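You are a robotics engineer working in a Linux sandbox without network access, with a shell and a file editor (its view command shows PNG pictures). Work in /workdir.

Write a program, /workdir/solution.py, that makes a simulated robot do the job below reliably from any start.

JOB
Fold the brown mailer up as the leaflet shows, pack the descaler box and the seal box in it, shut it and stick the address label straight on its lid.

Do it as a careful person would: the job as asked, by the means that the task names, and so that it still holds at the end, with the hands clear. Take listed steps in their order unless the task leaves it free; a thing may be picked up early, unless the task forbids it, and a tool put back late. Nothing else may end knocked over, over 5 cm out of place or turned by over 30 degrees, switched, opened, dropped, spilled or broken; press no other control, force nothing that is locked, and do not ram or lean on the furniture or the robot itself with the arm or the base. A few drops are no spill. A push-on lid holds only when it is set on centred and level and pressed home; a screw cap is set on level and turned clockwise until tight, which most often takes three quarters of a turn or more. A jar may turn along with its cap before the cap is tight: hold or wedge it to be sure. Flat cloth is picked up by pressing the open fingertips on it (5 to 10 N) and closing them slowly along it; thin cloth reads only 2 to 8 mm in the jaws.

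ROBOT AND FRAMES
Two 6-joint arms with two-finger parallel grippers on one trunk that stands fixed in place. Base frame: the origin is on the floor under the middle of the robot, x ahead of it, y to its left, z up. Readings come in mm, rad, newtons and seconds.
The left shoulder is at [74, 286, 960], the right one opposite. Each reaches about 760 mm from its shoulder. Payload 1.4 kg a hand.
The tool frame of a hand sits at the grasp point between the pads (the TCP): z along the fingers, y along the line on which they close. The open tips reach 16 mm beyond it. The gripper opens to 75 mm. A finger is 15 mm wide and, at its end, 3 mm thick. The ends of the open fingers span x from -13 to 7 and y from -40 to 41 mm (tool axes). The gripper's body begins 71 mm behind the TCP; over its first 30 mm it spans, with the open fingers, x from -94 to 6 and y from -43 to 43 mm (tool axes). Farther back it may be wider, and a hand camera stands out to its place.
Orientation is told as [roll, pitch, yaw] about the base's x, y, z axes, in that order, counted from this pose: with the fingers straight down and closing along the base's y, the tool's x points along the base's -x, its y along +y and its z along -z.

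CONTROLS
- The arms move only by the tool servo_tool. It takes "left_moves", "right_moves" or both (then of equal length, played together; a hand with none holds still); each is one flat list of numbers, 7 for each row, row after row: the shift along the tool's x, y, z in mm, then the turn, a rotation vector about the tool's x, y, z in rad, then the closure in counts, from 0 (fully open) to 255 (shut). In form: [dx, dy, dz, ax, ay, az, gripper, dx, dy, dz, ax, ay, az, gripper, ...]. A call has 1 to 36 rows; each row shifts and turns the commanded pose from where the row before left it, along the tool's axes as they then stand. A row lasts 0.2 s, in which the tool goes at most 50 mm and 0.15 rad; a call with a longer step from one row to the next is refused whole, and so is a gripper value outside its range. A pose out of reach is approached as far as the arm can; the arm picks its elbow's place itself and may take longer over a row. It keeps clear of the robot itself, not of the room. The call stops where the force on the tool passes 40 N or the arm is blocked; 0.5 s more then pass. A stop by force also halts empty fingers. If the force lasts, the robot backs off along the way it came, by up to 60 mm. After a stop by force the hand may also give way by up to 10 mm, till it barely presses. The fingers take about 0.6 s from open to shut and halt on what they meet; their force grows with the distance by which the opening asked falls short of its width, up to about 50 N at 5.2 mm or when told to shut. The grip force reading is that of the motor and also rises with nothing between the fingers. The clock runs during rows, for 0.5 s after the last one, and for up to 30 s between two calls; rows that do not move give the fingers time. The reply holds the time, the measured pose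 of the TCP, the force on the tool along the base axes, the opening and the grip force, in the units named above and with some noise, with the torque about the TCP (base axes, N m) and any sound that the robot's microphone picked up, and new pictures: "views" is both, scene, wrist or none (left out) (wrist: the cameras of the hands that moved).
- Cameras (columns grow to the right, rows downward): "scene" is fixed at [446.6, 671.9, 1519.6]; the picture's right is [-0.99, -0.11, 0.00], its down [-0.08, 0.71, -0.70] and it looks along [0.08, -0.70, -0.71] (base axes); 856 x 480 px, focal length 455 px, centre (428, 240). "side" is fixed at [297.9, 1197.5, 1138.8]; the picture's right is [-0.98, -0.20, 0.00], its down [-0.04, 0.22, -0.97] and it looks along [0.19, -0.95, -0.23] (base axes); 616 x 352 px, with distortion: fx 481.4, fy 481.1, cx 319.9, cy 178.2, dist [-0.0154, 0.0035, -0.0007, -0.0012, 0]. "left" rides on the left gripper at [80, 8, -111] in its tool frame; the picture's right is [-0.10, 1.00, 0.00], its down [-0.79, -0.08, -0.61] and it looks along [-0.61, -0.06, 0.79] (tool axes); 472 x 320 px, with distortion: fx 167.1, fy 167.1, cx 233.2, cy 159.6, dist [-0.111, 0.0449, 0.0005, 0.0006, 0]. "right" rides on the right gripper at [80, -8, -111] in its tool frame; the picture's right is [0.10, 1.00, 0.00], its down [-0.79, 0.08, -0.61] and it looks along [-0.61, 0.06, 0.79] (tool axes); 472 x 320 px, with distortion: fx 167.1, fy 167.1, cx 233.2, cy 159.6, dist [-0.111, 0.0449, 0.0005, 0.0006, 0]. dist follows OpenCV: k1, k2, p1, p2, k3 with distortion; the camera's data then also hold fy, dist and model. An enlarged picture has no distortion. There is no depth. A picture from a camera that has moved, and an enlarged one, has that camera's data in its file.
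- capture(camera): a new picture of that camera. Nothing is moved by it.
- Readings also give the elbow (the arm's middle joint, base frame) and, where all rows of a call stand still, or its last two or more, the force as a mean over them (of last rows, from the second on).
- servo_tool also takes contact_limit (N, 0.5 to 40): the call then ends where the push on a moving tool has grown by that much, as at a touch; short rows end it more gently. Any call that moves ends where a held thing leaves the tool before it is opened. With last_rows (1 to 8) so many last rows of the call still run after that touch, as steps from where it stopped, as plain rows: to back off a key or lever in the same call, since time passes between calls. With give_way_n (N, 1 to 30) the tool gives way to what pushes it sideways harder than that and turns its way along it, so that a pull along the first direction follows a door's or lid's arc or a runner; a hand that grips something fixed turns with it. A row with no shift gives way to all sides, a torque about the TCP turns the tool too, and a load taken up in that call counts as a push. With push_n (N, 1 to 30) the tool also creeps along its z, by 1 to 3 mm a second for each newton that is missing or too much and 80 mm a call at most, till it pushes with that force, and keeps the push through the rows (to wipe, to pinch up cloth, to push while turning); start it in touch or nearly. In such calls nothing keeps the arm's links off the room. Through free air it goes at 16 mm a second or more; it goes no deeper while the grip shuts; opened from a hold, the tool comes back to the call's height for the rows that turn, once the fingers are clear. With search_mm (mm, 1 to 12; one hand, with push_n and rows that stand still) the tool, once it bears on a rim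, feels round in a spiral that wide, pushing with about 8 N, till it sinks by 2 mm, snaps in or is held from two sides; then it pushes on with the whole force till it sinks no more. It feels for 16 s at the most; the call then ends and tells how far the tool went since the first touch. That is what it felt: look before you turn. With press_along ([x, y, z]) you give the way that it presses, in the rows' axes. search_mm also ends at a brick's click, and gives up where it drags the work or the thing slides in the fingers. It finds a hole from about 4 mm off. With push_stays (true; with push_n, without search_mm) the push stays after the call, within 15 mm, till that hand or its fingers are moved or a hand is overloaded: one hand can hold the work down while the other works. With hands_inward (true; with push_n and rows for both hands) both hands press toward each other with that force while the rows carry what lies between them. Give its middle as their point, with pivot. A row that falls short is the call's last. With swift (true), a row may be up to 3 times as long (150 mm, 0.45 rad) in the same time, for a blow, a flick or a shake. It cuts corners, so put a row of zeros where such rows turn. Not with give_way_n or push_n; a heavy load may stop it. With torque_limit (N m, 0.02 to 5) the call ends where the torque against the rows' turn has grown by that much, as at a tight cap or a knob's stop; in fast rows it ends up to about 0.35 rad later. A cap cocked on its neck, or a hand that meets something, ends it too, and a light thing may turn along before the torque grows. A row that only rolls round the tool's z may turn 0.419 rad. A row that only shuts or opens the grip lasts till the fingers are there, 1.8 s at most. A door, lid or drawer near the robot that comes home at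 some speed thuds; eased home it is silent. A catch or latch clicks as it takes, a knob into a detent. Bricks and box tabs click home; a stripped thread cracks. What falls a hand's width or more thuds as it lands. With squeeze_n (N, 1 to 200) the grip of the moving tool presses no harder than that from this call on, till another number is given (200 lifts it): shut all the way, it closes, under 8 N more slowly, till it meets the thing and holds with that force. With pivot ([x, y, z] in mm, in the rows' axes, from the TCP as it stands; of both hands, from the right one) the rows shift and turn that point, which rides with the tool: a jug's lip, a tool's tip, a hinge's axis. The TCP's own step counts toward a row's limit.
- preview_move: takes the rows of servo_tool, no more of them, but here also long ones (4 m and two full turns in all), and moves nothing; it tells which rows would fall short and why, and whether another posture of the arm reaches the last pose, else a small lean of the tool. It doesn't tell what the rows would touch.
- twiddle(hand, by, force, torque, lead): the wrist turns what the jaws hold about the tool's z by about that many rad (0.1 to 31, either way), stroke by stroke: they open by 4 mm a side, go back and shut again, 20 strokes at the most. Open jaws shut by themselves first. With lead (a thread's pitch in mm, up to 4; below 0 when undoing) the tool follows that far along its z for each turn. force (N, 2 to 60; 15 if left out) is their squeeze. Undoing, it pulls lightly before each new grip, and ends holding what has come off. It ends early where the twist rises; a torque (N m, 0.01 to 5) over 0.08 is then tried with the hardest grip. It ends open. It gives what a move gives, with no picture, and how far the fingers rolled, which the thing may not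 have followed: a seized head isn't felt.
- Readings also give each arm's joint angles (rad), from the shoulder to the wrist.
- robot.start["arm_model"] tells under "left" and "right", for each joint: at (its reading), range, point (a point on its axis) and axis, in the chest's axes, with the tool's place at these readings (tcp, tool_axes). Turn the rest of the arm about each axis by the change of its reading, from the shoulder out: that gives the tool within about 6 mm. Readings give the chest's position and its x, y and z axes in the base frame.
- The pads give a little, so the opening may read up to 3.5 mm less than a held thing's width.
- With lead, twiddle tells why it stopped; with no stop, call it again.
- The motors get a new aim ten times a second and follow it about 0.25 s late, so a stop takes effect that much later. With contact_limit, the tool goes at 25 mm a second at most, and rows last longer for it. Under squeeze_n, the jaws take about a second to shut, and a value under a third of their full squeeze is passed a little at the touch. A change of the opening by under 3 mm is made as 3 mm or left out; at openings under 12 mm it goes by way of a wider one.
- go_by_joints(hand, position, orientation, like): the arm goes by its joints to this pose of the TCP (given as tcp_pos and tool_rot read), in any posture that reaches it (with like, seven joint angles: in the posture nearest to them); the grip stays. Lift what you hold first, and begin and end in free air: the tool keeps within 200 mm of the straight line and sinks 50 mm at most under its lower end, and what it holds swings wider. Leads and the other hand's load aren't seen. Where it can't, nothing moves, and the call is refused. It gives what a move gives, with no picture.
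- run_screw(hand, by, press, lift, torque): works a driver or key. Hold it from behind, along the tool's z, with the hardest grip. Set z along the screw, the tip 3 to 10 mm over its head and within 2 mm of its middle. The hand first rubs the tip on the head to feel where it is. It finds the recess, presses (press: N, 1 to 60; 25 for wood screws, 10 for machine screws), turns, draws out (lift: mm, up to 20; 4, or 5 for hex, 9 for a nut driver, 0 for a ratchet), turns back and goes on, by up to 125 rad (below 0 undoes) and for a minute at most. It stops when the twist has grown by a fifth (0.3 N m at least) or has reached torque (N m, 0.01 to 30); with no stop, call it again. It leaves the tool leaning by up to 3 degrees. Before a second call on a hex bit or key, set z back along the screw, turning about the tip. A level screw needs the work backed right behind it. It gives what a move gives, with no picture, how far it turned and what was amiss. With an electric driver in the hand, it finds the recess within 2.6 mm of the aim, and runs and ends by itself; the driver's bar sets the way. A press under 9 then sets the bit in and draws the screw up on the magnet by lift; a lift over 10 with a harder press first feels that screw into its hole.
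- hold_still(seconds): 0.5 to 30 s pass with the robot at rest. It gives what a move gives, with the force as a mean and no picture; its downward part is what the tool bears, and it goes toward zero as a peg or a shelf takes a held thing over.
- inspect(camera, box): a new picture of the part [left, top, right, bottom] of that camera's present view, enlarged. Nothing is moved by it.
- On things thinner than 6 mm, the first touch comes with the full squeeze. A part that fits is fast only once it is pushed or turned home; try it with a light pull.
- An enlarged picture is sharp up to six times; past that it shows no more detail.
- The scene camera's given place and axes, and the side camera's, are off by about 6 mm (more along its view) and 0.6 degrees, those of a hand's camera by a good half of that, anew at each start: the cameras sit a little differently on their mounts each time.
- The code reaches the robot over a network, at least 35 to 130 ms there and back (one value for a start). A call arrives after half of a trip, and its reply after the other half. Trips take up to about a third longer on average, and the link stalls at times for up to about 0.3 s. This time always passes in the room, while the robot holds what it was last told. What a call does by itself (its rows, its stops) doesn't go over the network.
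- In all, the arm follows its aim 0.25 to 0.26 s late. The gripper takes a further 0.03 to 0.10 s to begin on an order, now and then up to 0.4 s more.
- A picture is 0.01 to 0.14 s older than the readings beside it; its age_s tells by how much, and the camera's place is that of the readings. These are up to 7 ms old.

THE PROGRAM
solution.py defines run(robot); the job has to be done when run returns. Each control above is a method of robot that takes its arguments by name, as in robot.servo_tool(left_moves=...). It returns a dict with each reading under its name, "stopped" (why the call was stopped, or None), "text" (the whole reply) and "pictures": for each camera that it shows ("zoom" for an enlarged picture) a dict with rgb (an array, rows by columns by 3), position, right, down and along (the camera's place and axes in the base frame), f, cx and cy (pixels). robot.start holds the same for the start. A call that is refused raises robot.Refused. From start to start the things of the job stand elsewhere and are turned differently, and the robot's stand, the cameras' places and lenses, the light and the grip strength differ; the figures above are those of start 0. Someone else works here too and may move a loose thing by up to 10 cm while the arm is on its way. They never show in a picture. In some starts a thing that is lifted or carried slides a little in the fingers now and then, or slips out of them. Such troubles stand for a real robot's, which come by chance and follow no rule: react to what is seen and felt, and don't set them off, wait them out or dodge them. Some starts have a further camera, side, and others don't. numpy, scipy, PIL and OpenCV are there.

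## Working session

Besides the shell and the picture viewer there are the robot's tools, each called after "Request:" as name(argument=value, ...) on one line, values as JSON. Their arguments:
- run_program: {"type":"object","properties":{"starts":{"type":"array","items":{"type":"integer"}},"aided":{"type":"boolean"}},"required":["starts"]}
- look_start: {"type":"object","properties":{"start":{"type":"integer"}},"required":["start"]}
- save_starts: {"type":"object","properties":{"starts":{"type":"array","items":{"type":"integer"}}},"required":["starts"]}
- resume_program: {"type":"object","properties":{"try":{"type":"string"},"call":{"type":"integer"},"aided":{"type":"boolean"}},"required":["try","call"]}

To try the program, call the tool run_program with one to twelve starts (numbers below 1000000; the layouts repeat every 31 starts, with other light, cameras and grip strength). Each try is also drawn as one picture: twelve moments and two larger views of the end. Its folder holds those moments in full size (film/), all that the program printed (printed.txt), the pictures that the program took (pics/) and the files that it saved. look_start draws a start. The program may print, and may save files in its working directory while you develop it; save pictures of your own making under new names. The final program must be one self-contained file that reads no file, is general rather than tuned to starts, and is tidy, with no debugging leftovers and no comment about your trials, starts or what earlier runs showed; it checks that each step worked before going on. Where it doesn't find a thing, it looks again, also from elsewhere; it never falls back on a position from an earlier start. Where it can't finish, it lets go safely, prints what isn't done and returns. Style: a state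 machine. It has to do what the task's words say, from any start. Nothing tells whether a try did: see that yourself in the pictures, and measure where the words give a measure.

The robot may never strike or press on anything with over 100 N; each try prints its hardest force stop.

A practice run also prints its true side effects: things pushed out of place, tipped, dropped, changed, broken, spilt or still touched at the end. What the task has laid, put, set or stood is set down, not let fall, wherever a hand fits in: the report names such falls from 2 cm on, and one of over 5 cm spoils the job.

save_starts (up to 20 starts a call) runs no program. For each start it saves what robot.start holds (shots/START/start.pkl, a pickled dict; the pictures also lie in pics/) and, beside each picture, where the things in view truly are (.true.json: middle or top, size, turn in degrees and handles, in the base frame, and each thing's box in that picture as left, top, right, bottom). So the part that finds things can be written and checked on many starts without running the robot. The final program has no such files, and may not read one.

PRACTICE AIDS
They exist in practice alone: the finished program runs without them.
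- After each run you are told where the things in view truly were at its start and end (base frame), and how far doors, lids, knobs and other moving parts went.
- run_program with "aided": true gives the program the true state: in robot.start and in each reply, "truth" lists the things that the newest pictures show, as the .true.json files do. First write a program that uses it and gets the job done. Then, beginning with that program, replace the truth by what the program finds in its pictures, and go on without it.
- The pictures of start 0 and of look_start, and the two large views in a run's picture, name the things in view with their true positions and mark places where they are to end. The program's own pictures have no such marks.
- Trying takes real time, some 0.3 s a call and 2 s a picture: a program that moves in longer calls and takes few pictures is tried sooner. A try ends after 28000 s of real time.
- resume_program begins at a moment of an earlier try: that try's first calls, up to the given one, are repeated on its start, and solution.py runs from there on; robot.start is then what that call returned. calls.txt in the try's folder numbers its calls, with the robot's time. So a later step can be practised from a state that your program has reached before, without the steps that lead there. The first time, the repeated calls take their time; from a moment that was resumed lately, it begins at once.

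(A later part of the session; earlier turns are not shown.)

```bash
cd /workdir && cat src/packing.py
```

```text
from folding import *

# ---------------------------------------------------------------- the cartons and the label
# The label's own axes: y from the end that juts out of its feeder to the other end.

DESCALER = Block("descaler box", (90, 50, 20), Camera.blue)
SEALS = Block("seal box", (75, 46, 18), Camera.yellow)
LABEL = Block("address label", (60, 90, 0), Camera.white)
BOARD_TOP, FEEDER_TOP = TABLE + 12, TABLE + 87
TABLE_IS_SURE = 340.0  # nearer to the robot than this, the table may end
FEEDER_OUTLINE = ((56, -19), (56, 93), (-56, 93), (-56, -19))
SEARCH_SPOTS = ((480, -220), (580, -330), (600, -130), (350, -330), (350, -130), (430, 40))
PACKING_PLACES = {DESCALER.name: -31, SEALS.name: 33}
PACKING_LEAN, PACKING_SQUEEZE, NUDGE, LEAST_ROOM = 38, 12, 28.0, -7.0
TIP_CORNER = vec(7, 0, 16)
SHUT_FINGERS = np.array([(x, y * (3 + back / 4), 16 - back) for back in range(0, 30, 2) for x in (7, -7 - 0.8 * back) for y in (-1, 1)])


class Packing(Folding):
    def __init__(self, robot):
        super().__init__(robot)
        self.seen, self.taken_at, self.packed, self.in_hand, self.label_plan = {}, {}, set(), None, None

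    def over_floor(self, point):
        return (abs(self.mailer.place.local(point)[:2]) < (HALF_WIDTH, HALF_DEPTH)).all()

    def top_of(self, thing, point):
        """How high the label lies, or the top of a carton that stands at a point: in the mailer, on the board or on the table."""
        if thing.name == LABEL.name:
            return FEEDER_TOP
        on_board = self.fixtures[1].gaps(np.array([[*point[:2], TABLE, 0]]))[0] < 5
        return thing.size[2] + (TABLE + CARD if self.over_floor(point) else BOARD_TOP if on_board else TABLE)

    def measure(self, thing, stand):
        """Measures a thing near where it is thought to be, if need be from a second side; gives it and the camera, or None."""
        camera = None
        for _ in range(2):
            view = self.lookout("right", thing.place.origin, 250, camera and camera.position)
            camera, (x, y, height) = view.camera, thing.place.origin
            score, found = thing.search(view, vec(x, y) + vec(-1, 1)[:, None] * 110, height, stand)
            ray = found.place.origin - camera.position
            x, y, height = camera.position + ray * (self.top_of(thing, found.place.origin) - camera.position[2]) / ray[2]
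            found, share, _ = fit_thing([view], thing.at(Frame(x, y, found.place.yaw, height)), {}, 10)
            self.note(f"   close {score:.2f} {share:.2f}", found, view)
            if score > 0.55 and score + share > 1.2:
                return found, camera

    def find(self, thing, stand=None):
        """Looks for a carton or the label where it was last seen, and then from one place after another."""
        found = thing.name in self.seen and self.measure(self.seen[thing.name], stand)
        for spot in SEARCH_SPOTS:
            if found:
                break
            height = FEEDER_TOP if stand else BOARD_TOP + thing.size[2]
            score, guess = thing.search(self.lookout("right", vec(*spot, height), 370), spot + vec(-1, 1)[:, None] * (280, 230), height, stand)
            self.note(f"{thing.name} from {spot}: {score:.2f} {guess.place.origin.round()} {guess.place.yaw:.0f}")
            found = score > 0.45 and self.measure(guess, stand)
        if not found:
            raise Trouble(f"the {thing.name} was not found")
        self.seen[thing.name] = found[0]
        return found

    def find_label(self):
        """Finds the label, tells its ends apart by the barcode, and notes where the feeder and the board under it stand."""
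        label, camera = self.find(LABEL, FEEDER_OUTLINE)
        barcode = np.mgrid[-18:19:2, -33:-18:2, :1].reshape(3, -1).T
        place = min((label.place, label.place.moved(0, 0, 180)), key=lambda place: sample(camera.image.min(2), camera.project(place(barcode))).mean())
        self.seen[LABEL.name] = label.at(place)
        self.fixtures = [Block("feeder", (120, 118, 75), place=place.within(0, 38)),
                         Block("board", (160, 340, 12), place=place.within(0, -68, BOARD_TOP - FEEDER_TOP))]

    def as_block(self):
        return Block("mailer", (200, 126, WALL + CARD), place=self.mailer.place.within(0, 0, WALL + CARD))

    def grasping(self, carton, way, gap, rise=0.0):
        """The goal with the fingers astride a carton; the way tells toward which end they lean and how far,
        how far they roll, and how far short of its middle they take it."""
        end, lean, roll, short = way
        place = carton.place.within(0, 0, -carton.size[2], end)
        return Goal(place(2 - short, 0, 2 + rise), place.axes @ about(X, roll) @ leaning(lean, 0, -X), gap, TIP_CORNER)

    def best_grasp(self, carton, blocks):
        """The room that the best way of taking a carton leaves, and that way."""
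        def merit(way):
            room = min(self.room("right", [self.grasping(carton, way, carton.size[1] + 20, rise)], blocks, slack=slack)
                       for rise, slack in ((0, 4), (25, 7), (55, 12), (110, 17)))
            return min(room, 12) - abs(way[1] - PACKING_LEAN) / 4 - abs(way[2]) / 5 - way[3] / 5, way

        return max(merit((end, lean, roll, short)) for end in (0, 180) for roll in (0, -6, 6, -11, 11)
                   for lean, short in ((32, 0), (38, 0), (44, 0), (27, 18), (32, 15), (38, 12)))

    def nudging(self, carton, spot, way, blocks):
        """The goals by which the shut fingertips push a carton a little by a spot of its side, or None where they have no room."""
        spot, way, best = carton.place(spot + (5 - carton.size[2]) * Z), carton.place.axes @ way, (0, None)
        for lean in (0, 15, 30, 42, 52):
            for axes in (about(Z, bearing) @ leaning(lean, 0, vec(*polar(facing), 0))
                         for bearing in range(0, 360 if lean else 90, 20) for facing in (0, 90, 180, 270)):
                fingers = SHUT_FINGERS @ axes.T
                lowest = fingers[:, 2].min()
                lead = (fingers[fingers[:, 2] < lowest + carton.size[2] - 5] @ way).max()
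                start = Goal(spot - (lead + 9) * way - lowest * Z, axes, at=np.zeros(3))
                end = start.shifted((9 + NUDGE) * way)
                path = [start.shifted(60 * unit(Z - axes[:, 2])), start.shifted(26 * Z), start, end, end.shifted(26 * Z - 8 * way)]
                best = max(best, (min(10, self.room("right", path[::-1], blocks)), path), key=lambda pair: pair[0])
                if best[0] == 10:
                    return path
        return best[1]

    def nudges(self, carton, blocks):
        """The pushes that leave a carton clear of other things, away from the table's edge and on the same level:
        where it then lies, the spot that is pushed, and which way."""
        for way, aside in ((way, aside) for way in (X, -X, Y, -Y) for aside in (0, -0.65, 0.65)):
            spot = (aside * np.cross(Z, way) - way) * carton.size / 2
            lever = np.cross(Z, spot)
            spin = NUDGE * (lever @ way) / (carton.size[:2] @ carton.size[:2] / 4 + lever @ lever)
            there = carton.at(carton.place.within(*(NUDGE * way - spin * lever), np.degrees(spin)))
            rims = np.c_[np.vstack(there.lines(6)[4:8]) + 4 * Z, np.zeros(24)]
            if (min(block.gaps(rims).min() for block in blocks) > 2 and there.place.origin[0] > min(TABLE_IS_SURE, carton.place.origin[0] - 10)
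                    and all(self.top_of(carton, there.place(22 * axis)) == there.place.origin[2] for axis in (X, -X, Y, -Y))):
                yield there, spot, way

    def plan_nudge(self, carton, blocks, room):
        """The first of the fewest pushes that bring a carton to where it can be taken with room to spare, or at least with more."""
        places, best = [(carton, None)], (max(room + 3, LEAST_ROOM), None)
        for _ in range(5):
            choices = sorted(((self.best_grasp(there, blocks)[0], here, first, there, spot, way)
                              for here, first in places for there, spot, way in self.nudges(here, blocks)), key=lambda choice: -choice[0])
            places = []
            for room, here, first, there, spot, way in choices:
                new = all(np.linalg.norm(there.place(40 * X) - other.place(40 * X)) > 8 for other, _ in places)
                path = len(places) < 6 and new and self.nudging(here, spot, way, blocks)
                if path:
                    places.append((there, first or path))
                    best = max(best, (room, first or path), key=lambda pair: pair[0])
                if best[0] > 2:
                    return best[1]
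        return best[1]

    def nudge(self, path):
        hands, (above, over, start, end, clear) = self.hands, path
        self.swing("right", above)
        hands.move(right=over)
        hands.settle("right", within=2)
        hands.move(speed=60, right=start)
        hands.settle("right", within=2, tries=2)
        hands.move(speed=40, right=end.but(force=unit(end.point - start.point)))
        hands.settle("right", within=3, tries=2)
        self.show("nudged", "right")
        hands.move(speed=80, right=[clear, clear.shifted(above.point - over.point)])

    def pick(self, carton, way):
        """Takes a carton and lifts it, unless a last look shows that it has been moved."""
        hands, gap = self.hands, carton.size[1] + 20
        self.swing("right", self.grasping(carton, way, gap, 110))
        hands.move(right=self.grasping(carton, way, gap, 45))
        hands.settle("right", within=2)
        view = self.eyes.hand_view("right")
        seen, share, _ = fit_thing([view], carton, {}, 4)
        self.note(f"   before {share:.2f}", seen, view)
        if share < 0.4 or np.linalg.norm(seen.place.origin - carton.place.origin) > 12:
            return hands.move(right=self.grasping(carton, way, gap, 110))
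        goal = self.grasping(seen, way, gap)
        hands.move(speed=100, right=goal.shifted(22 * Z))
        hands.settle("right", within=1.5)
        hands.move(speed=60, right=goal)
        hands.settle("right", within=1.5, tries=2)
        self.show("astride", "right")
        self.close_on("right", goal, carton.size[1] - 6, PACKING_SQUEEZE)
        self.show("closed", "right")
        grip = Goal(*hands["right"].pose(), 0, np.zeros(3))
        ends = seen.place(np.outer((-1, 0, 1), X) * (seen.size[0] / 2 - 18) - 4 * Z)
        hands["right"].load = np.c_[(ends - grip.position) @ grip.axes, np.full(3, 24)]
        self.taken_at["right"], self.in_hand = goal, (carton, way)
        hands.move(speed=100, right=goal.shifted(110 * Z, gap=0))

    def put(self):
        """Sets the carton that is in hand down on the mailer's floor, near the back wall."""
        hands, (carton, (_, lean, _, short)) = self.hands, self.in_hand

        def setting_down():
            there = carton.at(self.mailer.place.within(PACKING_PLACES[carton.name], 4, CARD + carton.size[2], 90))
            return there, self.grasping(there, (0, lean, 0, short), 0), self.mailer.place.axes[:, 1]

        there, goal, back = setting_down()
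        self.swing("right", goal.shifted(110 * Z - 60 * back))
        self.look({"lid": 5})
        there, goal, back = setting_down()
        hands.move(speed=100, right=[goal.shifted(85 * Z - 25 * back), goal.shifted(74 * Z - 4 * back)])
        hands.settle("right", within=1.5)
        self.show("over", "right")
        hands.move(speed=60, right=goal.shifted(28 * Z))
        hands.settle("right", within=1.5, tries=2)
        hands.move(speed=40, dwell=1, right=goal.but(force=-3 * Z))
        self.show("down", "right")
        if hands["right"].point(TIP_CORNER)[2] - goal.point[2] > 10:
            raise Trouble(f"the {carton.name} did not come down on the mailer's floor")
        hands["right"].unload()
        self.seen[carton.name], goal = there, goal.but(gap=carton.size[1] + 7)
        hands.move(dwell=2, right=goal)
        hands.move(speed=100, right=[goal.shifted(30 * Z), goal.shifted(75 * Z - 25 * back), goal.shifted(110 * Z - 70 * back)])

    def fetch(self, carton):
        """Notes a carton as packed if it is seen in the mailer; else takes it, or pushes it to where it can be taken.
        Tells whether any of that could be done."""
        carton, _ = self.find(carton)
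        if self.over_floor(carton.place.origin):
            self.packed.add(carton.name)
            return True
        blocks = self.fixtures + [self.as_block()] + [other for other in self.seen.values() if other is not carton]
        room, way = self.best_grasp(carton, blocks)
        self.note(f"grasp {room:.0f} {way}")
        path = room < 0 and self.plan_nudge(carton, blocks, room)
        if path:
            self.nudge(path)
        elif room > LEAST_ROOM:
            self.pick(carton, way)
        return bool(path) or room > LEAST_ROOM

    def put_back(self):
        """What a hand still carries is set down where it was taken."""
        for side, goal in self.taken_at.items():
            if self.hands[side].loaded:
                self.swing(side, goal.shifted(110 * Z, gap=0))
                self.hands.move(speed=60, dwell=1, **{side: goal.but(gap=0)})
                self.hands[side].unload()
                self.let_go(side, goal.gap)
                self.park(side)

    def holding_label(self, place, way, gap=0.0, along=-28.0, rise=0.0):
        """The goal with the label's free end between the pads. The way tells how far that end is bent up and twisted,
        how far askew the fingers point, and where their flat side faces."""
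        bend, twist, askew, flat = way
        forward, aside = polar(askew)
        axes = about(X, -bend) @ about(Y, np.sign(askew) * twist) @ tool_axes(vec(aside, forward, 0), flat * vec(-forward, aside, 0))
        return Goal(place(-8 * aside, along, rise), place.axes @ axes, gap, TIP + 7 * np.sign(flat * askew) * X)

    def peeling(self, place, way):
        """The goals by which the open fingers come to the label, and those by which they then peel it off."""
        grip = self.holding_label(place, way, 30 + way[1] / 2)
        back = -30 * grip.axes[:, 2]
        return ([grip.shifted(1.3 * back + 80 * Z), grip.shifted(1.3 * back), grip],
                [self.holding_label(place, way, 0, along, rise) for along, rise in ((-26, 12), (-20, 28), (-8, 50), (2, 80), (2, 110))])

    def laying(self, place, way):
        """The goals by which the label's far end is laid on the lid, and those by which the fingers then leave it."""
        rise = 0.45 * way[0] + 0.2 * way[1]
        goals = [self.holding_label(place, way, 0, along, rise + more) for along, more in ((-8, 75), (-8, 38), (-15, 12), (-19, 0))]
        opened = goals[-1].shifted(4 * Z, gap=12 + way[1] / 4)
        away = -45 * opened.axes[:, 2]
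        return goals, [opened, opened.shifted(away), opened.shifted(away + 50 * Z)]

    def label_spot(self, turn):
        return self.mailer.place.within(12, 1, WALL + CARD / 2, turn)

    def plan_label(self, label):
        """Which hand takes the label in which way, and in which way and turn it lays it."""
        box, plans = [self.as_block()], []
        for side in SIGN:
            for askew, flat in ((askew, flat) for askew in range(-90, 91, 10) for flat in (-1, 1) if flat * askew >= -30):
                twists = (0, 12, 24, 36) if abs(askew) > 30 else (0,)
                taken = max((min(12, self.room(side, sum(self.peeling(label.place, way), []), self.fixtures)) - abs(way[0] - 20) / 8 - way[1] / 6, way)
                            for way in ((bend, twist, askew, flat) for bend in (5, 20, 35, 50) for twist in twists))
                if taken[0] > -20:
                    laid = max((min(12, self.room(side, sum(self.laying(self.label_spot(turn), way), []), box + self.fixtures)) - abs(way[0] - 30) / 8 - way[1] / 6, way, turn)
                               for way in ((bend, twist, askew, flat) for bend in (22, 30, 40, 50) for twist in twists) for turn in (0, 180))
                    plans.append((min(taken[0], laid[0]) + (taken[0] + laid[0]) / 10 - abs(askew) / 60, side, taken[1], *laid[1:]))
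        if not plans or max(plans)[0] < -12:
            raise Trouble("no hand can both take the label and lay it on the lid")
        self.note(f"plan {max(plans)}")
        return max(plans)[1:]

    def label_is_on_feeder(self):
        """Whether the scene camera still shows white in the label's place on the dark feeder."""
        place = self.seen[LABEL.name].place
        view = self.eyes.scene_view(place.origin, 90)
        pixels = view.camera.project(place(np.mgrid[-20:21:4, -5:36:4, :1].reshape(3, -1).T))
        pixels = pixels[view.camera.shows(pixels) & (sample(view.hidden, pixels) == 0)]
        white = np.percentile(self.eyes.scene.image.min(2), 99.5)
        self.note(f"feeder {len(pixels)} {sample(view.camera.image.min(2), pixels).sum() / max(1, len(pixels)):.0f} of {white:.0f}")
        return len(pixels) > 20 and sample(view.camera.image.min(2), pixels).mean() > 0.65 * white

    def peel(self):
        """Pinches the label's free end, lifts it off its feeder and brings it over the lid."""
        hands, label = self.hands, self.seen[LABEL.name]
        side, way, *laid = self.plan_label(label)
        self.label_plan = side, *laid
        coming, leaving = self.peeling(label.place, way)
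        self.swing(side, coming[0])
        hands.move(speed=100, **{side: coming[1]})
        hands.settle(side, within=1.5)
        hands.move(speed=50, **{side: coming[2]})
        hands.settle(side, within=1.2)
        self.show("astride", side)
        self.snap(centre=label.place.origin, half=70)
        self.close_on(side, coming[2], -np.inf, 30)
        self.snap(centre=label.place.origin, half=70)
        hands.move(speed=50, **{side: leaving})
        self.snap(centre=label.place.origin + 100 * Z, half=70)
        straight = self.holding_label(label.place, (0, 0, *way[2:]))
        hands[side].load = np.c_[(label.place(np.outer((-15, 5, 20), Y)) - straight.position) @ straight.axes, np.full(3, 32)]
        self.taken_at[side] = coming[2]
        self.swing(side, self.laying(self.label_spot(laid[1]), laid[0])[0][0])

    def stick(self):
        """The label's far end is laid on the lid and pinned by the other hand; the fingers then slide off its glue."""
        side, way, turn = self.label_plan
        self.look({"lid": 3})
        hands, other, spot = self.hands, OTHER[side], self.label_spot(turn)
        coming, leaving = self.laying(spot, way)
        self.swing(side, coming[0])
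        hands.move(speed=80, **{side: coming[1]})
        hands.settle(side, within=1.5)
        self.snap(centre=spot.origin, half=80)
        hands.track(side, coming[2:], speed=30)
        self.show("laid", side)
        self.snap(centre=spot.origin, half=80)
        hands[side].unload()
        things = np.vstack([hands[side].spheres(hands[side].joints_for(goal), goal.gap) for goal in leaving[:2]])

        def merit(lean, axes):
            goal = touching(spot(0, 33, 0), axes, -Z)
            return min(25, self.room(other, [goal, goal.shifted(90 * unit(Z - axes[:, 2]))], self.fixtures, things)) - lean / 10, axes

        _, axes = max((merit(lean, about(Z, bearing) @ leaning(lean, 0, vec(*polar(facing), 0)))
                       for lean in (0, 15, 30, 45) for bearing in range(0, 360, 30) for facing in (0, 90, 180, 270)), key=lambda pair: pair[0])
        self.pin(other, spot(0, 33, 0), axes, force=6)
        self.show("pinned", side, other)
        self.snap(centre=spot.origin, half=80)
        hands.move(dwell=3, **{side: leaving[0]})
        hands.move(speed=30, **{side: leaving[1]})
        self.snap(centre=spot.origin, half=80)
        self.lift_off(other)
        self.park(other)
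        hands.move(**{side: leaving[2]})
        self.park(side)

    def label_on_lid(self):
        """Where the label lies on the lid, or None."""
        spot, camera = self.label_spot(self.label_plan[2]), None
        for _ in range(2):
            view = self.lookout("left", spot.origin, 230, camera and camera.position)
            score, label = LABEL.search(view, spot.origin[:2] + vec(-1, 1)[:, None] * 60, spot.origin[2])
            (label, share, _), camera = fit_thing([view], label, {}, 6), view.camera
            self.note(f"   on lid {score:.2f} {share:.2f} askew {wrap(label.place.yaw - spot.yaw, 180):.1f}", label, view)
            if score > 0.5 and share > 0.4:
                return Frame(*label.place.origin[:2], spot.yaw + wrap(label.place.yaw - spot.yaw, 180), spot.origin[2])

    def dab(self, place):
        """Presses the label on with both fingertips, from its pinned end to the other and from its middle outward."""
        hands, axes = self.hands, place.axes @ leaning(0, 0, Y * np.sign(-place.axes[0, 1]))
        self.swing("left", Goal(place(0, 38, 70), axes, 8))
        for gap in (8, 30, 50):
            dabs = [Goal(place(0, along, 0), axes, gap) for along in np.linspace(38, -38, 7)]
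            hands.move(left=dabs[0].shifted(14 * Z))
            hands.settle("left", within=1.5)
            for goal in dabs:
                pressed, clear = goal.but(force=-8 * Z), goal.shifted(12 * Z)
                hands.move(speed=60, left=[clear, goal.shifted(3 * Z), pressed, pressed, pressed, goal, clear, clear])
            self.show(f"dabbed {gap}", "left")
        self.lift_off("left", 70 * Z)
```

```bash
cd /workdir && cat src/dev.py src/mailer.py src/geometry.py build.py
```

```text
"""experiment helpers: a spying robot, checkpoints for resume, dry runs"""
import pickle,glob,os,sys,traceback,json
from job import *
np.set_printoptions(precision=1,suppress=True,linewidth=200)
SHORT={'front wall':'F','back wall':'B','right front ear':'rfe','left front ear':'lfe','right back ear':'rbe','left back ear':'lbe','right outer wall':'RO','left outer wall':'LO','right wall top':'RT','left wall top':'LT','right inner wall':'RI','left inner wall':'LI','lid':'LID','tuck flap':'TF','right lid wing':'rw','left lid wing':'lw'}
KNOWN={'stopped','text','time_s','pictures','truth','chest position','chest axes'}
class Spy:
    def __init__(s,robot): s.robot=robot;s.start=dict(robot.start);s.start['pictures']={'scene':pickle.load(open('/workdir/shots/0/start.pkl','rb'))['pictures']['scene'],**robot.start.get('pictures',{})};s.n=0;s.truth=robot.start.get('truth');s.Refused=robot.Refused;s.last=robot.start;s.log=[];s.known={}
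    def __getattr__(s,name):
        def call(**k):
            r=getattr(s.robot,name)(**k);s.n+=1
            if r.get('truth'): s.truth=r['truth'];s.known.update(s.things())
            if 'left_tcp_pos' in r:
                s.last=r;extra={k:v for k,v in r.items() if k not in KNOWN and not k.startswith(('left_','right_')) and 'joints allow' not in k and k!='stops so far'}
                if extra: print('   #%d extra'%s.n,extra)
            s.log.append((s.n,name,s.angles(),r.get('time_s')))
            return r
        return call
    def things(s):
        t=s.truth;t=t['things'] if isinstance(t,dict) else t
        return {x['name']:x for x in t or []}
    def angles(s):
        now=s.things();th={**s.known,**now};m=th.get('brown mailer',{})
        return '%s y%d%s '%(','.join(str(int(v)) for v in m.get('centre',[])),m.get('yaw',0),' t%d'%m['tilt'] if m.get('tilt') else '')+' '.join('%s%s%d'%(SHORT.get(n[13:],n[13:]),'=' if n in now else '?',t['now']) for n,t in sorted(th.items()) if 'now' in t and abs(t['now'])>=1)
class Stop(Exception): pass
class Dev(Job):
    dry=False
    def __init__(s,robot):
        s.spy=Spy(robot);Job.__init__(s,s.spy);s.spy.wrenches=[];take=s.hands.take
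        def spying(reply):
            s.spy.wrenches+=[(s.spy.n-1,h,a.aim.copy(),a.joints.copy(),a.wrench) for h,a in s.hands.arms.items() if hasattr(a,'wrench')];return take(reply)
        s.hands.take=spying
    def show(s,tag,*sides):
        o='#%d %s'%(s.spy.n,tag);f=lambda v:','.join('%.0f'%x for x in v)
        for h in sides:
            a=s.hands[h];M=s.mailer.place.axes if s.mailer else np.eye(3);o+=' |%s e%s F%s'%(h[0],f(-a.miss()[:3]@M),f(a.push()@M))+' o%.0f'%np.linalg.norm(arm_points(h,a.aim)[0]-arm_points(h,a.joints)[0])+(' g%.1f'%a.gap if abs(a.gap-a.goal.gap)>1.5 else '')
        print(o,'|',s.spy.angles())
    def tell(s,tag=''):
        m=s.mailer;print('   seen',tag,m.place.origin[:2],'%.1f'%m.place.yaw,' '.join('%s=%.0f'%(''.join(w[0] for w in n.split()) if ' ' in n else n,a) for n,a in m.angles.items() if abs(a)>=1))
    def look(s,*a,**k):
        if not s.dry: Job.look(s,*a,**k)
    def note_look(s,views,mailer,share,sure):
        m=mailer;print('#%d   seen q%.2f'%(s.spy.n,share),m.place.origin[:2],'%.1f'%m.place.yaw,' '.join('%s=%.0f~%.0f'%(''.join(w[0] for w in n.split()) if ' ' in n else n,m.angles[n],v) for n,v in sure.items()),'|',s.spy.angles());s.overlay(views,'v',mailer)
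    def note_trouble(s):
        msg='#%d TROUBLE %s %s'%(s.spy.n,sys.exc_info()[1],[l.strip().split(', line ')[-1] for l in traceback.format_exc().split('\n') if 'File' in l][1:-1]);print(msg);s.troubles_seen=getattr(s,'troubles_seen',[])+['#%d %s: %s'%(s.spy.n,getattr(s,'reached',''),str(sys.exc_info()[1])[:90])]
        s.show('trouble','left','right')
        if s.mailer: s.snap()
        if len(s.troubles_seen)>=getattr(s,'most',99): raise Stop()
    def note(s,text,thing=None,view=None):
        if thing is not None:
            t={**s.spy.known,**s.spy.things()}.get(thing.name);text+=' %s %.1f'%(thing.place.origin,thing.place.yaw)
            if t: text+=' true %s %s'%(t['centre'],t['yaw'])
        print('#%d %s'%(s.spy.n,text))
        if view is not None and not s.dry: s.overlay([view],'t',thing)
    def checkpoint(s,name):
        if s.dry: return
        st={k:v for k,v in vars(s).items() if k not in('spy','hands','eyes')}
        pickle.dump((s.spy.n,st,s.hands.arms,{k:v for k,v in vars(s.eyes).items() if k not in('hands','robot')}),open('cp_%s.pkl'%name,'wb'));print('checkpoint',name,'call',s.spy.n)
    def mark(s,name):
        s.marks=getattr(s,'marks',Counter());s.marks[name]+=1;s.show('MARK '+name+' t%.0f'%s.spy.last.get('time_s',0));s.reached=name;s.checkpoint(name+(str(s.marks[name]) if s.marks[name]>1 else ''))
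        if name==getattr(s,'until',None): raise Stop()
    def restore(s,run,name):
        s.spy.n,st,s.hands.arms,ey=pickle.load(open(sorted(glob.glob('/workdir/runs/%s*/cp_%s.pkl'%(run,name)),key=len)[0],'rb'));st.pop('dry',0);[st.pop(k,0) for k in('touching','most','until','troubles_seen')];vars(s).update(st);vars(s.eyes).update(ey)
        if s.dry: return s.spy.robot.set(s.hands.arms)
        for h,a in s.hands.arms.items():
            a.read(s.spy.start)
            if np.linalg.norm(a.push()+a.wrench[:3])>7: g=a.goal;print('DESYNC',h,a.push(),a.wrench[:3]);a.resync();a.holding or s.hands.move(**{h:g})
    def snap(s,cam='scene',centre=None,half=220):
        if s.dry: return
        if cam in SIGN: return s.eyes.picture(cam)
        c=s.eyes.scene if cam=='scene' else s.cams.get(cam) or Camera(pickle.load(open('/workdir/shots/0/start.pkl','rb'))['pictures']['side'])
        P=s.mailer.place(0,0,50) if centre is None else centre;x,y=c.project(P);h=half/((P-c.position)@c.axes[:,2])*c.focal[0];H,W=c.image.shape[:2]
        s.spy.inspect(camera=cam,box=[int(max(0,x-h*1.3)),int(max(0,y-h)),int(min(W,x+h*1.3)),int(min(H,y+h))])
    def overlay(s,views,name,thing=None):
        for i,v in enumerate(views):
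            im=np.ascontiguousarray(np.uint8(v.camera.image[...,::-1]));k=2 if im.shape[1]<500 else 1;im=cv2.resize(im,None,fx=k,fy=k)
            for p in v.camera.project((thing or s.mailer).edges()[0][::2]): cv2.circle(im,tuple(int(x) for x in np.clip((p+.5)*k,-9,5000)),0,(0,0,255),-1)
            cv2.imwrite('ov_%04d_%s%d.png'%(s.spy.n,name,i),im)
def experiment(f,quiet=False):
    def run(robot):
        d=Dev(robot);d.dry=getattr(robot,'dry',False) is True
        d.cams={k:Camera(v) for k,v in robot.start.get('pictures',{}).items() if k in('scene','side')}
        out=sys.stdout
        if quiet and not d.dry: sys.stdout=open('log.txt','w')
        try: f(d)
        except Stop: pass
        except Trouble as e:
            msg='TROUBLE %s %s'%(e,[l.strip().split(', line ')[-1] for l in traceback.format_exc().split('\n') if 'File' in l][1:-1]);print(msg)
            if sys.stdout is not out: print(msg,file=out)
            d.show('trouble','left','right');d.snap()
        finally:
            sys.stdout.flush();sys.stdout=out
            if quiet: print('reached',getattr(d,'reached',None),*getattr(d,'troubles_seen',[]),sep='\n')
            if not d.dry: pickle.dump(d.spy.log,open('log.pkl','wb'));pickle.dump(d.spy.wrenches,open('wrench.pkl','wb'))
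    return run
def quietly(f): return experiment(f,True)
from geometry import *

# ---------------------------------------------------------------- the mailer
# Its own axes: u to its right, v toward its lid, from the middle of its floor.

CARD = 3.0
WALL = 63.0
HALF_DEPTH, HALF_WIDTH, EAR_HINGE, WING_HINGE = 61.5, 98.3, 94.8, 87.0
LID_HINGE, FLAP_HINGE, FLAP_EDGE, SIDE_EDGE = 124.4, 244.6, 303.0, 230.3
SIGN = {"left": -1, "right": 1}


def symmetric(half):
    return half + [(-u, v) for u, v in half[::-1]]


def panel_table():
    """name: (parent, a point of the hinge, the way in which the panel lies from it, corners)"""
    ear = [(EAR_HINGE, 64.5), (149, 64.5), (153, 68.5), (153, 106), (129, 120), (EAR_HINGE, 122)]
    wing = [(WING_HINGE, 128), (100, 131), (115, 140), (130, 158), (142, 178), (142, 220), (WING_HINGE, 238)]
    panels = {
        "floor": (None, (0, 0), Y, symmetric([(HALF_WIDTH, -HALF_DEPTH), (HALF_WIDTH, HALF_DEPTH)])),
        "front": ("floor", (0, -HALF_DEPTH), -Y, symmetric([(95, -LID_HINGE), (95, -HALF_DEPTH)])),
        "back": ("floor", (0, HALF_DEPTH), Y, symmetric([(95, HALF_DEPTH), (95, LID_HINGE)])),
        "lid": ("back", (0, LID_HINGE), Y, symmetric([(88, LID_HINGE), (88, FLAP_HINGE)])),
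        "flap": ("lid", (0, FLAP_HINGE), Y, symmetric([(83, FLAP_HINGE), (83, 283), (77, 297), (63, FLAP_EDGE)])),
    }
    for side, s in SIGN.items():
        for name, parent, hinge, corners in (
                ("front ear", "front", EAR_HINGE, [(u, -v) for u, v in ear[::-1]]),
                ("back ear", "back", EAR_HINGE, ear),
                ("wing", "lid", WING_HINGE, wing),
                ("outer", "floor", HALF_WIDTH, [(HALF_WIDTH, -63), (161.4, -63), (161.4, 63), (HALF_WIDTH, 63)]),
                ("rim", f"{side} outer", 161.4, [(161.4, -59), (168.2, -59), (168.2, 59), (161.4, 59)]),
                ("inner", f"{side} rim", 168.2, [(168.2, -59), (230, -56), (230, 56), (168.2, 59)])):
            panels[f"{side} {name}"] = parent, (s * hinge, 0), s * X, [(s * u, v) for u, v in corners[::s]]
    return panels


PANELS = panel_table()


def crease_length(panel):
    _, _, outward, corners = PANELS[panel]
    return np.ptp(np.array(corners) @ np.cross(outward, Z)[:2])


def panel_poses(angles):
    """For each panel the turn and shift that take its points from the flat blank to the folded mailer."""
    poses = {}
    for name, (parent, hinge, outward, _) in PANELS.items():
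        turn, shift = poses.get(parent, (np.eye(3), np.zeros(3)))
        fold, pivot = about(np.cross(outward, Z), angles.get(name, 0.0)), vec(*hinge, CARD / 2)
        poses[name] = turn @ fold, shift + turn @ (pivot - fold @ pivot)
    return poses


def blank_outline(step=3.0):
    """Points on the flat blank's upper edge, and the way along the edge (card on the left) at each."""
    lines = [[(11, -124.4), (95, -124.4)], [(95, -122), (129, -120), (153, -106), (153, -68.5)],
             [(168.2, -59), (230, -56), (230, -48)], [(230, -17), (230, 17)], [(230, 48), (230, 56), (168.2, 59)],
             [(153, 68.5), (153, 106), (129, 120), (105, 121.4)], [(115, 140), (130, 158), (142, 178), (142, 220), (90, 237)],
             [(83, 247), (83, 283), (77, 297), (63, 303), (0, 303)]]
    points, ways = [], []
    for line in lines + [[(-u, v) for u, v in line[::-1]] for line in lines]:
        for a, b in zip(line, line[1:]):
            a, b = vec(*a, CARD), vec(*b, CARD)
            count = max(1, int(np.linalg.norm(b - a) / step))
            points += [a + (b - a) * (i + 0.5) / count for i in range(count)]
            ways += [unit(b - a)] * count
    return np.array(points), np.array(ways)
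import re
from collections import Counter

import cv2
import numpy as np
from scipy.ndimage import gaussian_filter1d, map_coordinates
from scipy.optimize import least_squares
from scipy.spatial.transform import Rotation

# ---------------------------------------------------------------- geometry (mm, N; degrees where named so)

TABLE = 740.0
X, Y, Z = np.eye(3)


def vec(*values):
    return np.array(values, float)


def unit(v):
    return np.asarray(v, float) / np.linalg.norm(v)


def rotation(vector):
    return cv2.Rodrigues(np.array(vector, float))[0]


def rotation_vector(matrix):
    return Rotation.from_matrix(matrix).as_rotvec()


def about(axis, degrees):
    return rotation(unit(axis) * np.radians(degrees))


def polar(degrees):
    return np.cos(np.radians(degrees)), np.sin(np.radians(degrees))


def wrap(degrees, period=360.0):
    return (degrees + period / 2) % period - period / 2


def tool_axes(fingers, flat_side):
    """Axes of a hand whose fingers point one way and whose flat (camera) side faces another."""
    z = unit(fingers)
    x = unit(flat_side - z * (z @ flat_side))
    return np.column_stack([x, np.cross(z, x), z])


class Frame:
    """A place on the table: an origin, turned about the vertical by yaw degrees."""

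    def __init__(self, x, y, yaw, z=TABLE):
        self.origin, self.yaw, self.axes = vec(x, y, z), float(yaw), about(Z, yaw)

    def __call__(self, *point):
        return self.origin + np.asarray(point if len(point) == 3 else point[0], float) @ self.axes.T

    def local(self, point):
        return (point - self.origin) @ self.axes

    def moved(self, dx, dy, turn):
        other = Frame(self.origin[0] + dx, self.origin[1] + dy, self.yaw + turn, self.origin[2])
        other.axes = about(Z, turn) @ self.axes
        return other

    def within(self, x, y, z=0.0, turn=0.0):
        """A level place that is given in this one's axes."""
        x, y, z = self(x, y, z)
        return Frame(x, y, self.yaw + turn, z)

    def raised(self, height, pivot=(0, 0, 0), turn=np.eye(3)):
        """This place lifted off the table, and tilted about one of its points by a turn in its own axes."""
        other = Frame(0, 0, self.yaw)
        other.origin, other.axes = self(pivot - turn @ pivot) + height * Z, self.axes @ turn
        return other


class Trouble(Exception):
    """A step did not go as it should."""
"""python3 build.py [out]: joins src/*.py into one file, without the development hooks"""
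import ast,re,sys
HOOKS={'show','mark','snap','note','note_look','note_trouble'}
HEAD='''"""Folds the mailer, packs both cartons, shuts the lid and sticks the label on it.

The arms are first measured against the flat blank, so that all later moves are made in true coordinates.
The steps are the states of Job, at the end of this file.
"""
'''
parts=[]
for name in 'geometry arms mailer cameras seeing skills folding packing job'.split():
    text=open(f'/workdir/src/{name}.py').read();lines=text.split('\n');drop=set()
    for node in ast.walk(ast.parse(text)):
        if isinstance(node,ast.ImportFrom) and node.names[0].name=='*': drop.add(node.lineno)
        if isinstance(node,ast.Expr) and isinstance(node.value,ast.Call) and isinstance(node.value.func,ast.Attribute) and node.value.func.attr in HOOKS:
            drop|=set(range(node.lineno,node.end_lineno+1))
    parts.append('\n'.join(l for i,l in enumerate(lines,1) if i not in drop).strip('\n'))
out=HEAD+'\n\n\n'.join(parts)+'\n'
compile(out,'solution.py','exec')
open(sys.argv[1] if len(sys.argv)>1 else '/workdir/solution.py','w').write(out);print(len(out.split('\n')),'lines')
```

```bash
cd /workdir && cat src/arms.py
```

```text
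from geometry import *

# ---------------------------------------------------------------- the arms

SHOULDER = {"left": vec(60, 300, 960), "right": vec(60, -300, 960)}
UPPER_ARM, FOREARM, WRIST, HAND, HAND_OFFSET, ELBOW_BEND = 264.0, 252.3, 74.0, 166.5, 43.3, 0.2402
JOINT_LOW = vec(-2.583, -1.536, 0.49, -1.536, 0.035, -2.059)
JOINT_HIGH = vec(2.583, 2.059, 3.054, 1.536, 3.107, 2.059)
SERVO_GIVE = 1e-3 / vec(80, 80, 80, 10, 10, 10)  # rad per N mm, seen in the readings
LINK_GIVE = 1e-3 * np.radians([0.05, 0.03, 0.02, 0.55, 0.8, 0.6])  # rad per N mm, not seen in them
JOINT_PLAY = np.radians([0.12, 0.03, 0, 0, 0.03, 0.05])
MOST_STRAIN = 0.15  # rad; a joint that stays much farther than this behind its aim counts as blocked
MOST_LIFT = 42.0  # mm; so does a lightly loaded hand that ends much farther than this from its aim
BLOCKED = 4.5  # N, more than the joints' friction explains
OPEN = 75.0
TIP = vec(0, 0, 16)


def arm_points(side, q):
    """Tool position and axes, and the shoulder, elbow and two wrist points, at these joint angles."""
    out = vec(np.cos(q[0]), np.sin(q[0]), 0)
    across = vec(-out[1], out[0], 0)

    def link(angle):
        return np.sin(angle) * out + np.cos(angle) * Z

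    pitch = q[1] + q[2] + q[3]
    shoulder = SHOULDER[side] + 20 * out
    elbow = shoulder + UPPER_ARM * link(q[1])
    wrist = elbow + FOREARM * link(q[1] + q[2] - ELBOW_BEND)
    knuckle = wrist + WRIST * link(pitch)
    z = link(pitch) * np.sin(q[4]) - across * np.cos(q[4])
    y0 = link(pitch) * np.cos(q[4]) + across * np.sin(q[4])
    x0 = link(pitch + np.pi / 2)
    x, y = x0 * np.cos(q[5]) + y0 * np.sin(q[5]), y0 * np.cos(q[5]) - x0 * np.sin(q[5])
    return knuckle + HAND * z + HAND_OFFSET * x, np.array([x, y, z]).T, (shoulder, elbow, wrist, knuckle)


def arm_joints(side, position, axes, straightest=0.0):
    """Joint angles that put the tool there; for a pose too far away the elbow is as straight as is allowed."""
    x, z = axes[:, 0], axes[:, 2]
    knuckle = position - HAND * z - HAND_OFFSET * x - SHOULDER[side]
    heading = np.arctan2(knuckle[1], knuckle[0])
    out = vec(np.cos(heading), np.sin(heading), 0)
    across = vec(-out[1], out[0], 0)
    pitch = np.arctan2(z @ out, z[2]) % (2 * np.pi)
    swing = np.arccos(np.clip(-z @ across, -1, 1))
    r, h = knuckle @ out - 20 - WRIST * np.sin(pitch), knuckle[2] - WRIST * np.cos(pitch)
    elbow = np.arccos(np.clip((r * r + h * h - UPPER_ARM**2 - FOREARM**2) / (2 * UPPER_ARM * FOREARM), -1, np.cos(straightest)))
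    lift = np.arctan2(r, h) - np.arctan2(FOREARM * np.sin(elbow), UPPER_ARM + FOREARM * np.cos(elbow))
    x0 = np.cos(pitch) * out - np.sin(pitch) * Z
    y0 = (np.sin(pitch) * out + np.cos(pitch) * Z) * np.cos(swing) + across * np.sin(swing)
    return vec(heading, lift, elbow + ELBOW_BEND, pitch - lift - elbow - ELBOW_BEND, swing, np.arctan2(x @ y0, x @ x0))


def joint_room(q):
    return min((q - JOINT_LOW).min(), (JOINT_HIGH - q).min())


def jacobian(side, q, at):
    """Motion (shift over turn) of a point of the tool for each joint."""
    position, axes, (shoulder, elbow, wrist, knuckle) = arm_points(side, q)
    across = vec(-np.sin(q[0]), np.cos(q[0]), 0)
    spin = np.array([Z, across, across, across, np.cross(knuckle - wrist, across) / WRIST, axes[:, 2]])
    levers = position + axes @ at - np.array([SHOULDER[side], shoulder, elbow, wrist, knuckle, knuckle])
    return np.vstack([np.cross(spin, levers).T, spin.T])


def sag(side, q):
    """How far the hand's weight bends the wrist."""
    return LINK_GIVE * vec(0, 0, 0, 1, 1, 0) * jacobian(side, q, vec(-30, 0, -120))[2] * -8.8


def arm_spheres(side, q, gap):
    """Rows of x, y, z, radius that cover an arm."""
    position, axes, (shoulder, elbow, wrist, knuckle) = arm_points(side, q)
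    back = np.cross(knuckle - wrist, vec(-np.sin(q[0]), np.cos(q[0]), 0)) / WRIST
    rods = [(shoulder, elbow, 42, 7), (elbow, wrist, 40, 8), (wrist, knuckle, 34, 3),
            (knuckle + 25 * back, knuckle + 60 * back, 32, 2), (wrist + 25 * back, wrist + 55 * back, 28, 2)]
    hand = [((-43, 0, -180), (-43, 0, -100), 30, 4), ((0, 0, -118), (70, 0, -118), 12, 4), ((87, 0, -118),) * 2 + (22, 1)]
    hand += [((-82, y, -78), (-8, y, -78), 17, 4) for y in (-28, 0, 28)]
    for s in (-1, 1):
        y = s * gap / 2
        hand += [((-88, y + s * 13, -58), (-6, y + s * 13, -58), 15, 5), ((-50, y + s * 9, -40), (-4, y + s * 9, -36), 12, 3),
                 ((-22, y + s * 6, -16), (-2, y + s * 6, -16), 10, 2), ((-6, y + s * 3, -2), (0, y + s, 10), 8, 2)]
    rods += [(position + axes @ a, position + axes @ b, r, n) for a, b, r, n in hand]
    return np.vstack([np.c_[np.linspace(a, b, n), np.full(n, r)] for a, b, r, n in rods])


def gap_between(a, b):
    return (np.linalg.norm(a[:, None, :3] - b[None, :, :3], axis=2) - a[:, None, 3] - b[None, :, 3]).min()


def gap_to_trunk(spheres):
    s = spheres[5:]
    return (np.hypot(np.maximum(s[:, 0] - 178, 0), np.maximum(abs(s[:, 2] - 850) - 50, 0)) - s[:, 3]).min()


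class Goal:
    """Where a point of the tool is to be, how the tool is turned, its opening, and the force it exerts there."""

    def __init__(self, point, axes, gap=0.0, at=TIP, force=(0, 0, 0)):
        self.point, self.axes, self.gap = np.array(point, float), axes, float(gap)
        self.at, self.force = np.array(at, float), np.array(force, float)

    @property
    def position(self):
        return self.point - self.axes @ self.at

    def but(self, **changes):
        return Goal(**{**vars(self), **changes})

    def shifted(self, shift, **changes):
        return self.but(point=self.point + shift, **changes)

    def held_at(self, at):
        return self.but(point=self.position + self.axes @ at, at=at)

    def turned(self, centre, turn, **changes):
        return self.but(point=centre + turn @ (self.point - centre), axes=turn @ self.axes).but(**changes)

    def carried(self, start, end, **changes):
        """This goal, moved along with a thing from one frame to another."""
        return self.but(point=end(start.local(self.point)), axes=end.axes @ start.axes.T @ self.axes, **changes)

    def toward(self, other, t):
        start = self.held_at(other.at)
        return other.but(point=start.point + t * (other.point - start.point), force=start.force + t * (other.force - start.force),
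                         axes=start.axes @ rotation(t * rotation_vector(start.axes.T @ other.axes)))


class Arm:
    """One arm: its readings, its present aim, and how its true pose differs from the read one."""

    holding, adrift, load = False, False, np.zeros((0, 4))

    def __init__(self, side, reply):
        self.side = side
        self.errors = np.zeros(17)  # joint zeros, shift and tilt of the shoulder, shift and turn of the camera
        self.read(reply)
        self.resync()

    @property
    def loaded(self):
        return self.holding and len(self.load) > 0

    def unload(self):
        self.holding, self.load = False, Arm.load

    def read(self, reply):
        axes = Rotation.from_euler("xyz", reply[self.side + "_tool_rot"]).as_matrix() * [-1, 1, -1]
        self.joints = arm_joints(self.side, vec(*reply[self.side + "_tcp_pos"]), axes)
        self.gap, self.posture = reply[self.side + "_finger_gap"], list(reply[self.side + "_joint angles"])
        self.wrench = np.r_[reply[self.side + "_contact_force"], 1000 * vec(*reply[self.side + "_ft_torque"])]

    def resync(self):
        """Takes the aim from the readings: it lies as far beyond the joints as it must to make the force that is read."""
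        force = -self.wrench[:3] * (np.linalg.norm(self.wrench[:3]) > BLOCKED)
        self.aim, self.trim = self.joints + SERVO_GIVE * (force @ jacobian(self.side, self.joints, np.zeros(3))[:3]), np.zeros(6)
        self.goal = Goal(*self.pose(), gap=getattr(self, "goal", self).gap, at=np.zeros(3))

    def bent(self, joints):
        strain = self.aim - joints
        return joints + sag(self.side, joints) - strain * LINK_GIVE / SERVO_GIVE - JOINT_PLAY * np.tanh(strain / 0.003)

    def pose_at(self, bent, errors):
        position, axes, _ = arm_points(self.side, bent + errors[:6])
        tilt, base = rotation([*errors[9:11], 0]), SHOULDER[self.side]
        return base + errors[6:9] + tilt @ (position - base), tilt @ axes

    def pose(self):
        return self.pose_at(self.bent(self.joints), self.errors)

    def point(self, at=TIP):
        position, axes = self.pose()
        return position + axes @ at

    def joints_for(self, goal):
        tilt, base = rotation([*self.errors[9:11], 0]), SHOULDER[self.side]
        q = arm_joints(self.side, base + (goal.position - base - self.errors[6:9]) @ tilt, tilt.T @ goal.axes, 0.29) - self.errors[:6]
        return q - sag(self.side, q)

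    def aim_for(self, goal):
        q = self.joints_for(goal)
        torques = goal.force @ jacobian(self.side, q, goal.at)[:3]
        strain = abs(SERVO_GIVE * torques + self.trim).max()
        aim = q + ((SERVO_GIVE + LINK_GIVE) * torques + self.trim) * MOST_STRAIN / max(strain, MOST_STRAIN)
        return np.clip(aim, JOINT_LOW + 0.01, JOINT_HIGH - 0.01)

    def strain(self, goal):
        """How far the aim for a goal lies from where the hand is."""
        return np.linalg.norm(arm_points(self.side, self.aim_for(goal))[0] - arm_points(self.side, self.joints)[0])

    def goal_at(self, joints, **rest):
        return Goal(*self.pose_at(joints + sag(self.side, joints), self.errors), at=np.zeros(3), **rest)

    def reaches(self, goal):
        """Whether the arm comes at least near to a goal."""
        joints = self.joints_for(goal)
        return joint_room(joints) > -0.15 and np.linalg.norm(self.goal_at(joints).position - goal.position) < 20

    def spheres(self, joints=None, gap=None):
        """Spheres that cover the arm and its load, as it stands or at other joint angles."""
        joints = (self.joints if joints is None else joints) + self.errors[:6]
        spheres = arm_spheres(self.side, joints, self.gap if gap is None else gap)
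        if self.loaded:
            position, axes, _ = arm_points(self.side, joints)
            spheres = np.vstack([spheres, np.c_[position + self.load[:, :3] @ axes.T, self.load[:, 3]]])
        return spheres + [*self.errors[6:9], 0]

    def push(self):
        """The force that the tool exerts, reckoned from how far the joints stay behind their aim."""
        weight = 1 / vec(1, 1.5, 1.5, 0.25, 0.15, 0.15)
        lever = jacobian(self.side, self.joints, self.goal.at)[:3].T
        return np.linalg.lstsq(lever * weight[:, None], (self.aim - self.joints) / SERVO_GIVE * weight, rcond=None)[0]

    def miss(self, pressed=()):
        """Shift and turn from the true pose to the goal, without the shift along the directions pressed."""
        position, axes = self.pose()
        shift = self.goal.point - position - axes @ self.goal.at
        for direction in pressed:
            shift -= unit(direction) * (shift @ unit(direction))
        return np.r_[shift, rotation_vector(self.goal.axes @ axes.T)]

    def correct(self, pressed=(), gain=1.0):
        weight = vec(1, 1, 1, 150, 150, 150)
        motion = jacobian(self.side, self.joints, self.goal.at) * weight[:, None]
        change = np.linalg.solve(motion.T @ motion + 25.0**2 * np.eye(6), motion.T @ (weight * self.miss(pressed)))
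        limit = vec(0.04, 0.04, 0.05, 0.15, 0.15, 0.1)
        self.trim = np.clip(self.trim + gain * change, -limit, limit)


class Hands:
    """Moves both arms, in true coordinates."""

    def __init__(self, robot):
        self.robot, self.heard = robot, ""
        self.arms = {side: Arm(side, robot.start) for side in SHOULDER}

    def __getitem__(self, side):
        return self.arms[side]

    def take(self, reply):
        for arm in self.arms.values():
            arm.read(reply)
        self.heard += reply.get("heard") or ""
        return reply

    def anchor(self, side):
        """Commands the pose that an arm is in, so that its aim is known exactly again; if that is refused, the aim is estimated."""
        arm = self[side]
        arm.resync()
        joints, (position, axes, _) = arm.joints, arm_points(side, arm.joints)
        try:
            reply = self.robot.go_by_joints(hand=side, position=position.tolist(), like=arm.posture,
                                            orientation=Rotation.from_matrix(axes * [-1, 1, -1]).as_euler("xyz").tolist())
            arm.aim, arm.adrift = joints, bool(self.take(reply)["stopped"])
        except self.robot.Refused:
            arm.adrift = True

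    def move(self, speed=150.0, turn=35.0, dwell=0, options=None, **paths):
        """Each hand named goes straight from goal to goal; speed in mm and turn in degrees a second."""
        paths = {side: path if isinstance(path, list) else [path] for side, path in paths.items()}
        steps = {side: [] for side in paths}
        last = {side: self[side].goal for side in paths}
        for k in range(max(map(len, paths.values()))):
            goals = {side: path[min(k, len(path) - 1)] for side, path in paths.items()}
            seconds = 0.01
            for side, goal in goals.items():
                a, b = (arm_points(side, self[side].aim_for(g)) for g in (last[side], goal))
                seconds = max(seconds, np.linalg.norm(a[0] - b[0]) / speed,
                              np.degrees(np.linalg.norm(rotation_vector(a[1].T @ b[1]))) / turn)
            count = int(np.ceil(seconds / 0.2))
            for side, goal in goals.items():
                steps[side] += [last[side].toward(goal, (i + 1) / count) for i in range(count)]
            last = goals
        self.play({side: goals + goals[-1:] * dwell for side, goals in steps.items()}, options or {})

    def rows_for(self, steps):
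        """The rows that take the hands through their goals: for each hand, the row itself and the aim and goal at its end."""
        rows, aims = [], {side: self[side].aim for side in steps}
        for index, goals in enumerate(dict(zip(steps, row)) for row in zip(*steps.values())):
            targets, legs = {side: self[side].aim_for(goal) for side, goal in goals.items()}, {}
            for side in steps:
                if not self[side].reaches(goals[side]):
                    raise Trouble(f"the {side} hand cannot reach {goals[side].point.round()}")
                (p0, r0, _), (p1, r1, _) = arm_points(side, aims[side]), arm_points(side, targets[side])
                legs[side] = (p1 - p0) @ r0, rotation_vector(r0.T @ r1)
            count = int(max(max(np.linalg.norm(shift) / 49, np.linalg.norm(turn) / 0.148) for shift, turn in legs.values())) + 1
            for i in range(count):
                rows.append({side: ([*(shift @ rotation(turn * i / count) / count), *(turn / count),
                                     round(255 * (1 - np.clip(goals[side].gap / OPEN, 0, 1)))],
                                    aims[side] + (targets[side] - aims[side]) * (i + 1) / count, goals[side])
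                             for side, (shift, turn) in legs.items()} | {"step": index, "whole": i == count - 1})
            aims = targets
        return rows

    def play(self, steps, options, retries=1):
        """Sends the rows. Where a call is cut short, the hands take up their aims again and go on from there, once."""
        rows = self.rows_for(steps)
        while rows:
            size = max(i for i, row in enumerate(rows[:36]) if row["whole"]) + 1
            batch, rows = rows[:size], rows[size:]
            moves = {side + "_moves": [float(v) for row in batch for v in row[side][0]] for side in steps}
            reply = self.take(self.robot.servo_tool(views="none", **moves, **options))
            for side in steps:
                _, self[side].aim, self[side].goal = batch[-1][side]
            cut = reply["stopped"] or next((reply[key] for key in reply if "out of reach" in key), None)
            if cut:
                idle = {side: (arm.goal, arm.trim) for side, arm in self.arms.items() if side not in steps and reply["stopped"]}
                for side in [*steps, *idle]:
                    self.anchor(side)
                for side, (goal, self[side].trim) in idle.items():
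                    self.move(speed=80, **{side: goal})
                near = all(np.linalg.norm(self[side].point(goals[-1].at) - goals[-1].point) < 12 for side, goals in steps.items())
                lost = [side for side in steps if "left the tool" in cut and side in cut.split(":")[0] and self[side].holding]
                for side in lost:
                    self[side].unload()
                if lost or not (retries or near):
                    raise Trouble(f"a move was cut short: {cut}")
                if retries:
                    row = re.search(r"row (\d+)", cut)
                    step = batch[min(int(row[1]), size) - 1 if row else -1]["step"]
                    self.play({side: goals[step:] for side, goals in steps.items()}, options, retries - 1)
                return

    def settle(self, side, pressed=(), within=0.7, tries=4):
        """Corrects the aim until the hand is at its goal, other than along the directions it presses."""
        arm = self[side]
        for _ in range(tries):
            miss, trim = arm.miss(pressed), arm.trim
            if np.linalg.norm(miss[:3]) < within and np.linalg.norm(miss[3:]) < 0.02:
                break
            arm.correct(pressed)
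            self.move(dwell=1, **{side: arm.goal})
            if (arm.push() - arm.goal.force) @ unit(miss[:3]) > BLOCKED:
                arm.trim = trim
                self.move(**{side: arm.goal})
                break

    def track(self, side, goals, pressed=(), speed=60.0):
        """Follows the goals one by one, correcting the aim on the way."""
        for goal in goals:
            self.move(speed=speed, **{side: goal})
            self[side].correct(pressed(goal) if callable(pressed) else pressed, gain=0.6)

    def press(self, dwell=1, **forces):
        """Each hand named exerts a force from where it now is."""
        for side in forces:
            self[side].trim = np.zeros(6)
        self.move(speed=80, dwell=dwell, **{side: self[side].goal.but(point=self[side].point(self[side].goal.at), force=force) for side, force in forces.items()})

    def wait(self, seconds=0.5):
        self.take(self.robot.hold_still(seconds=seconds))
```

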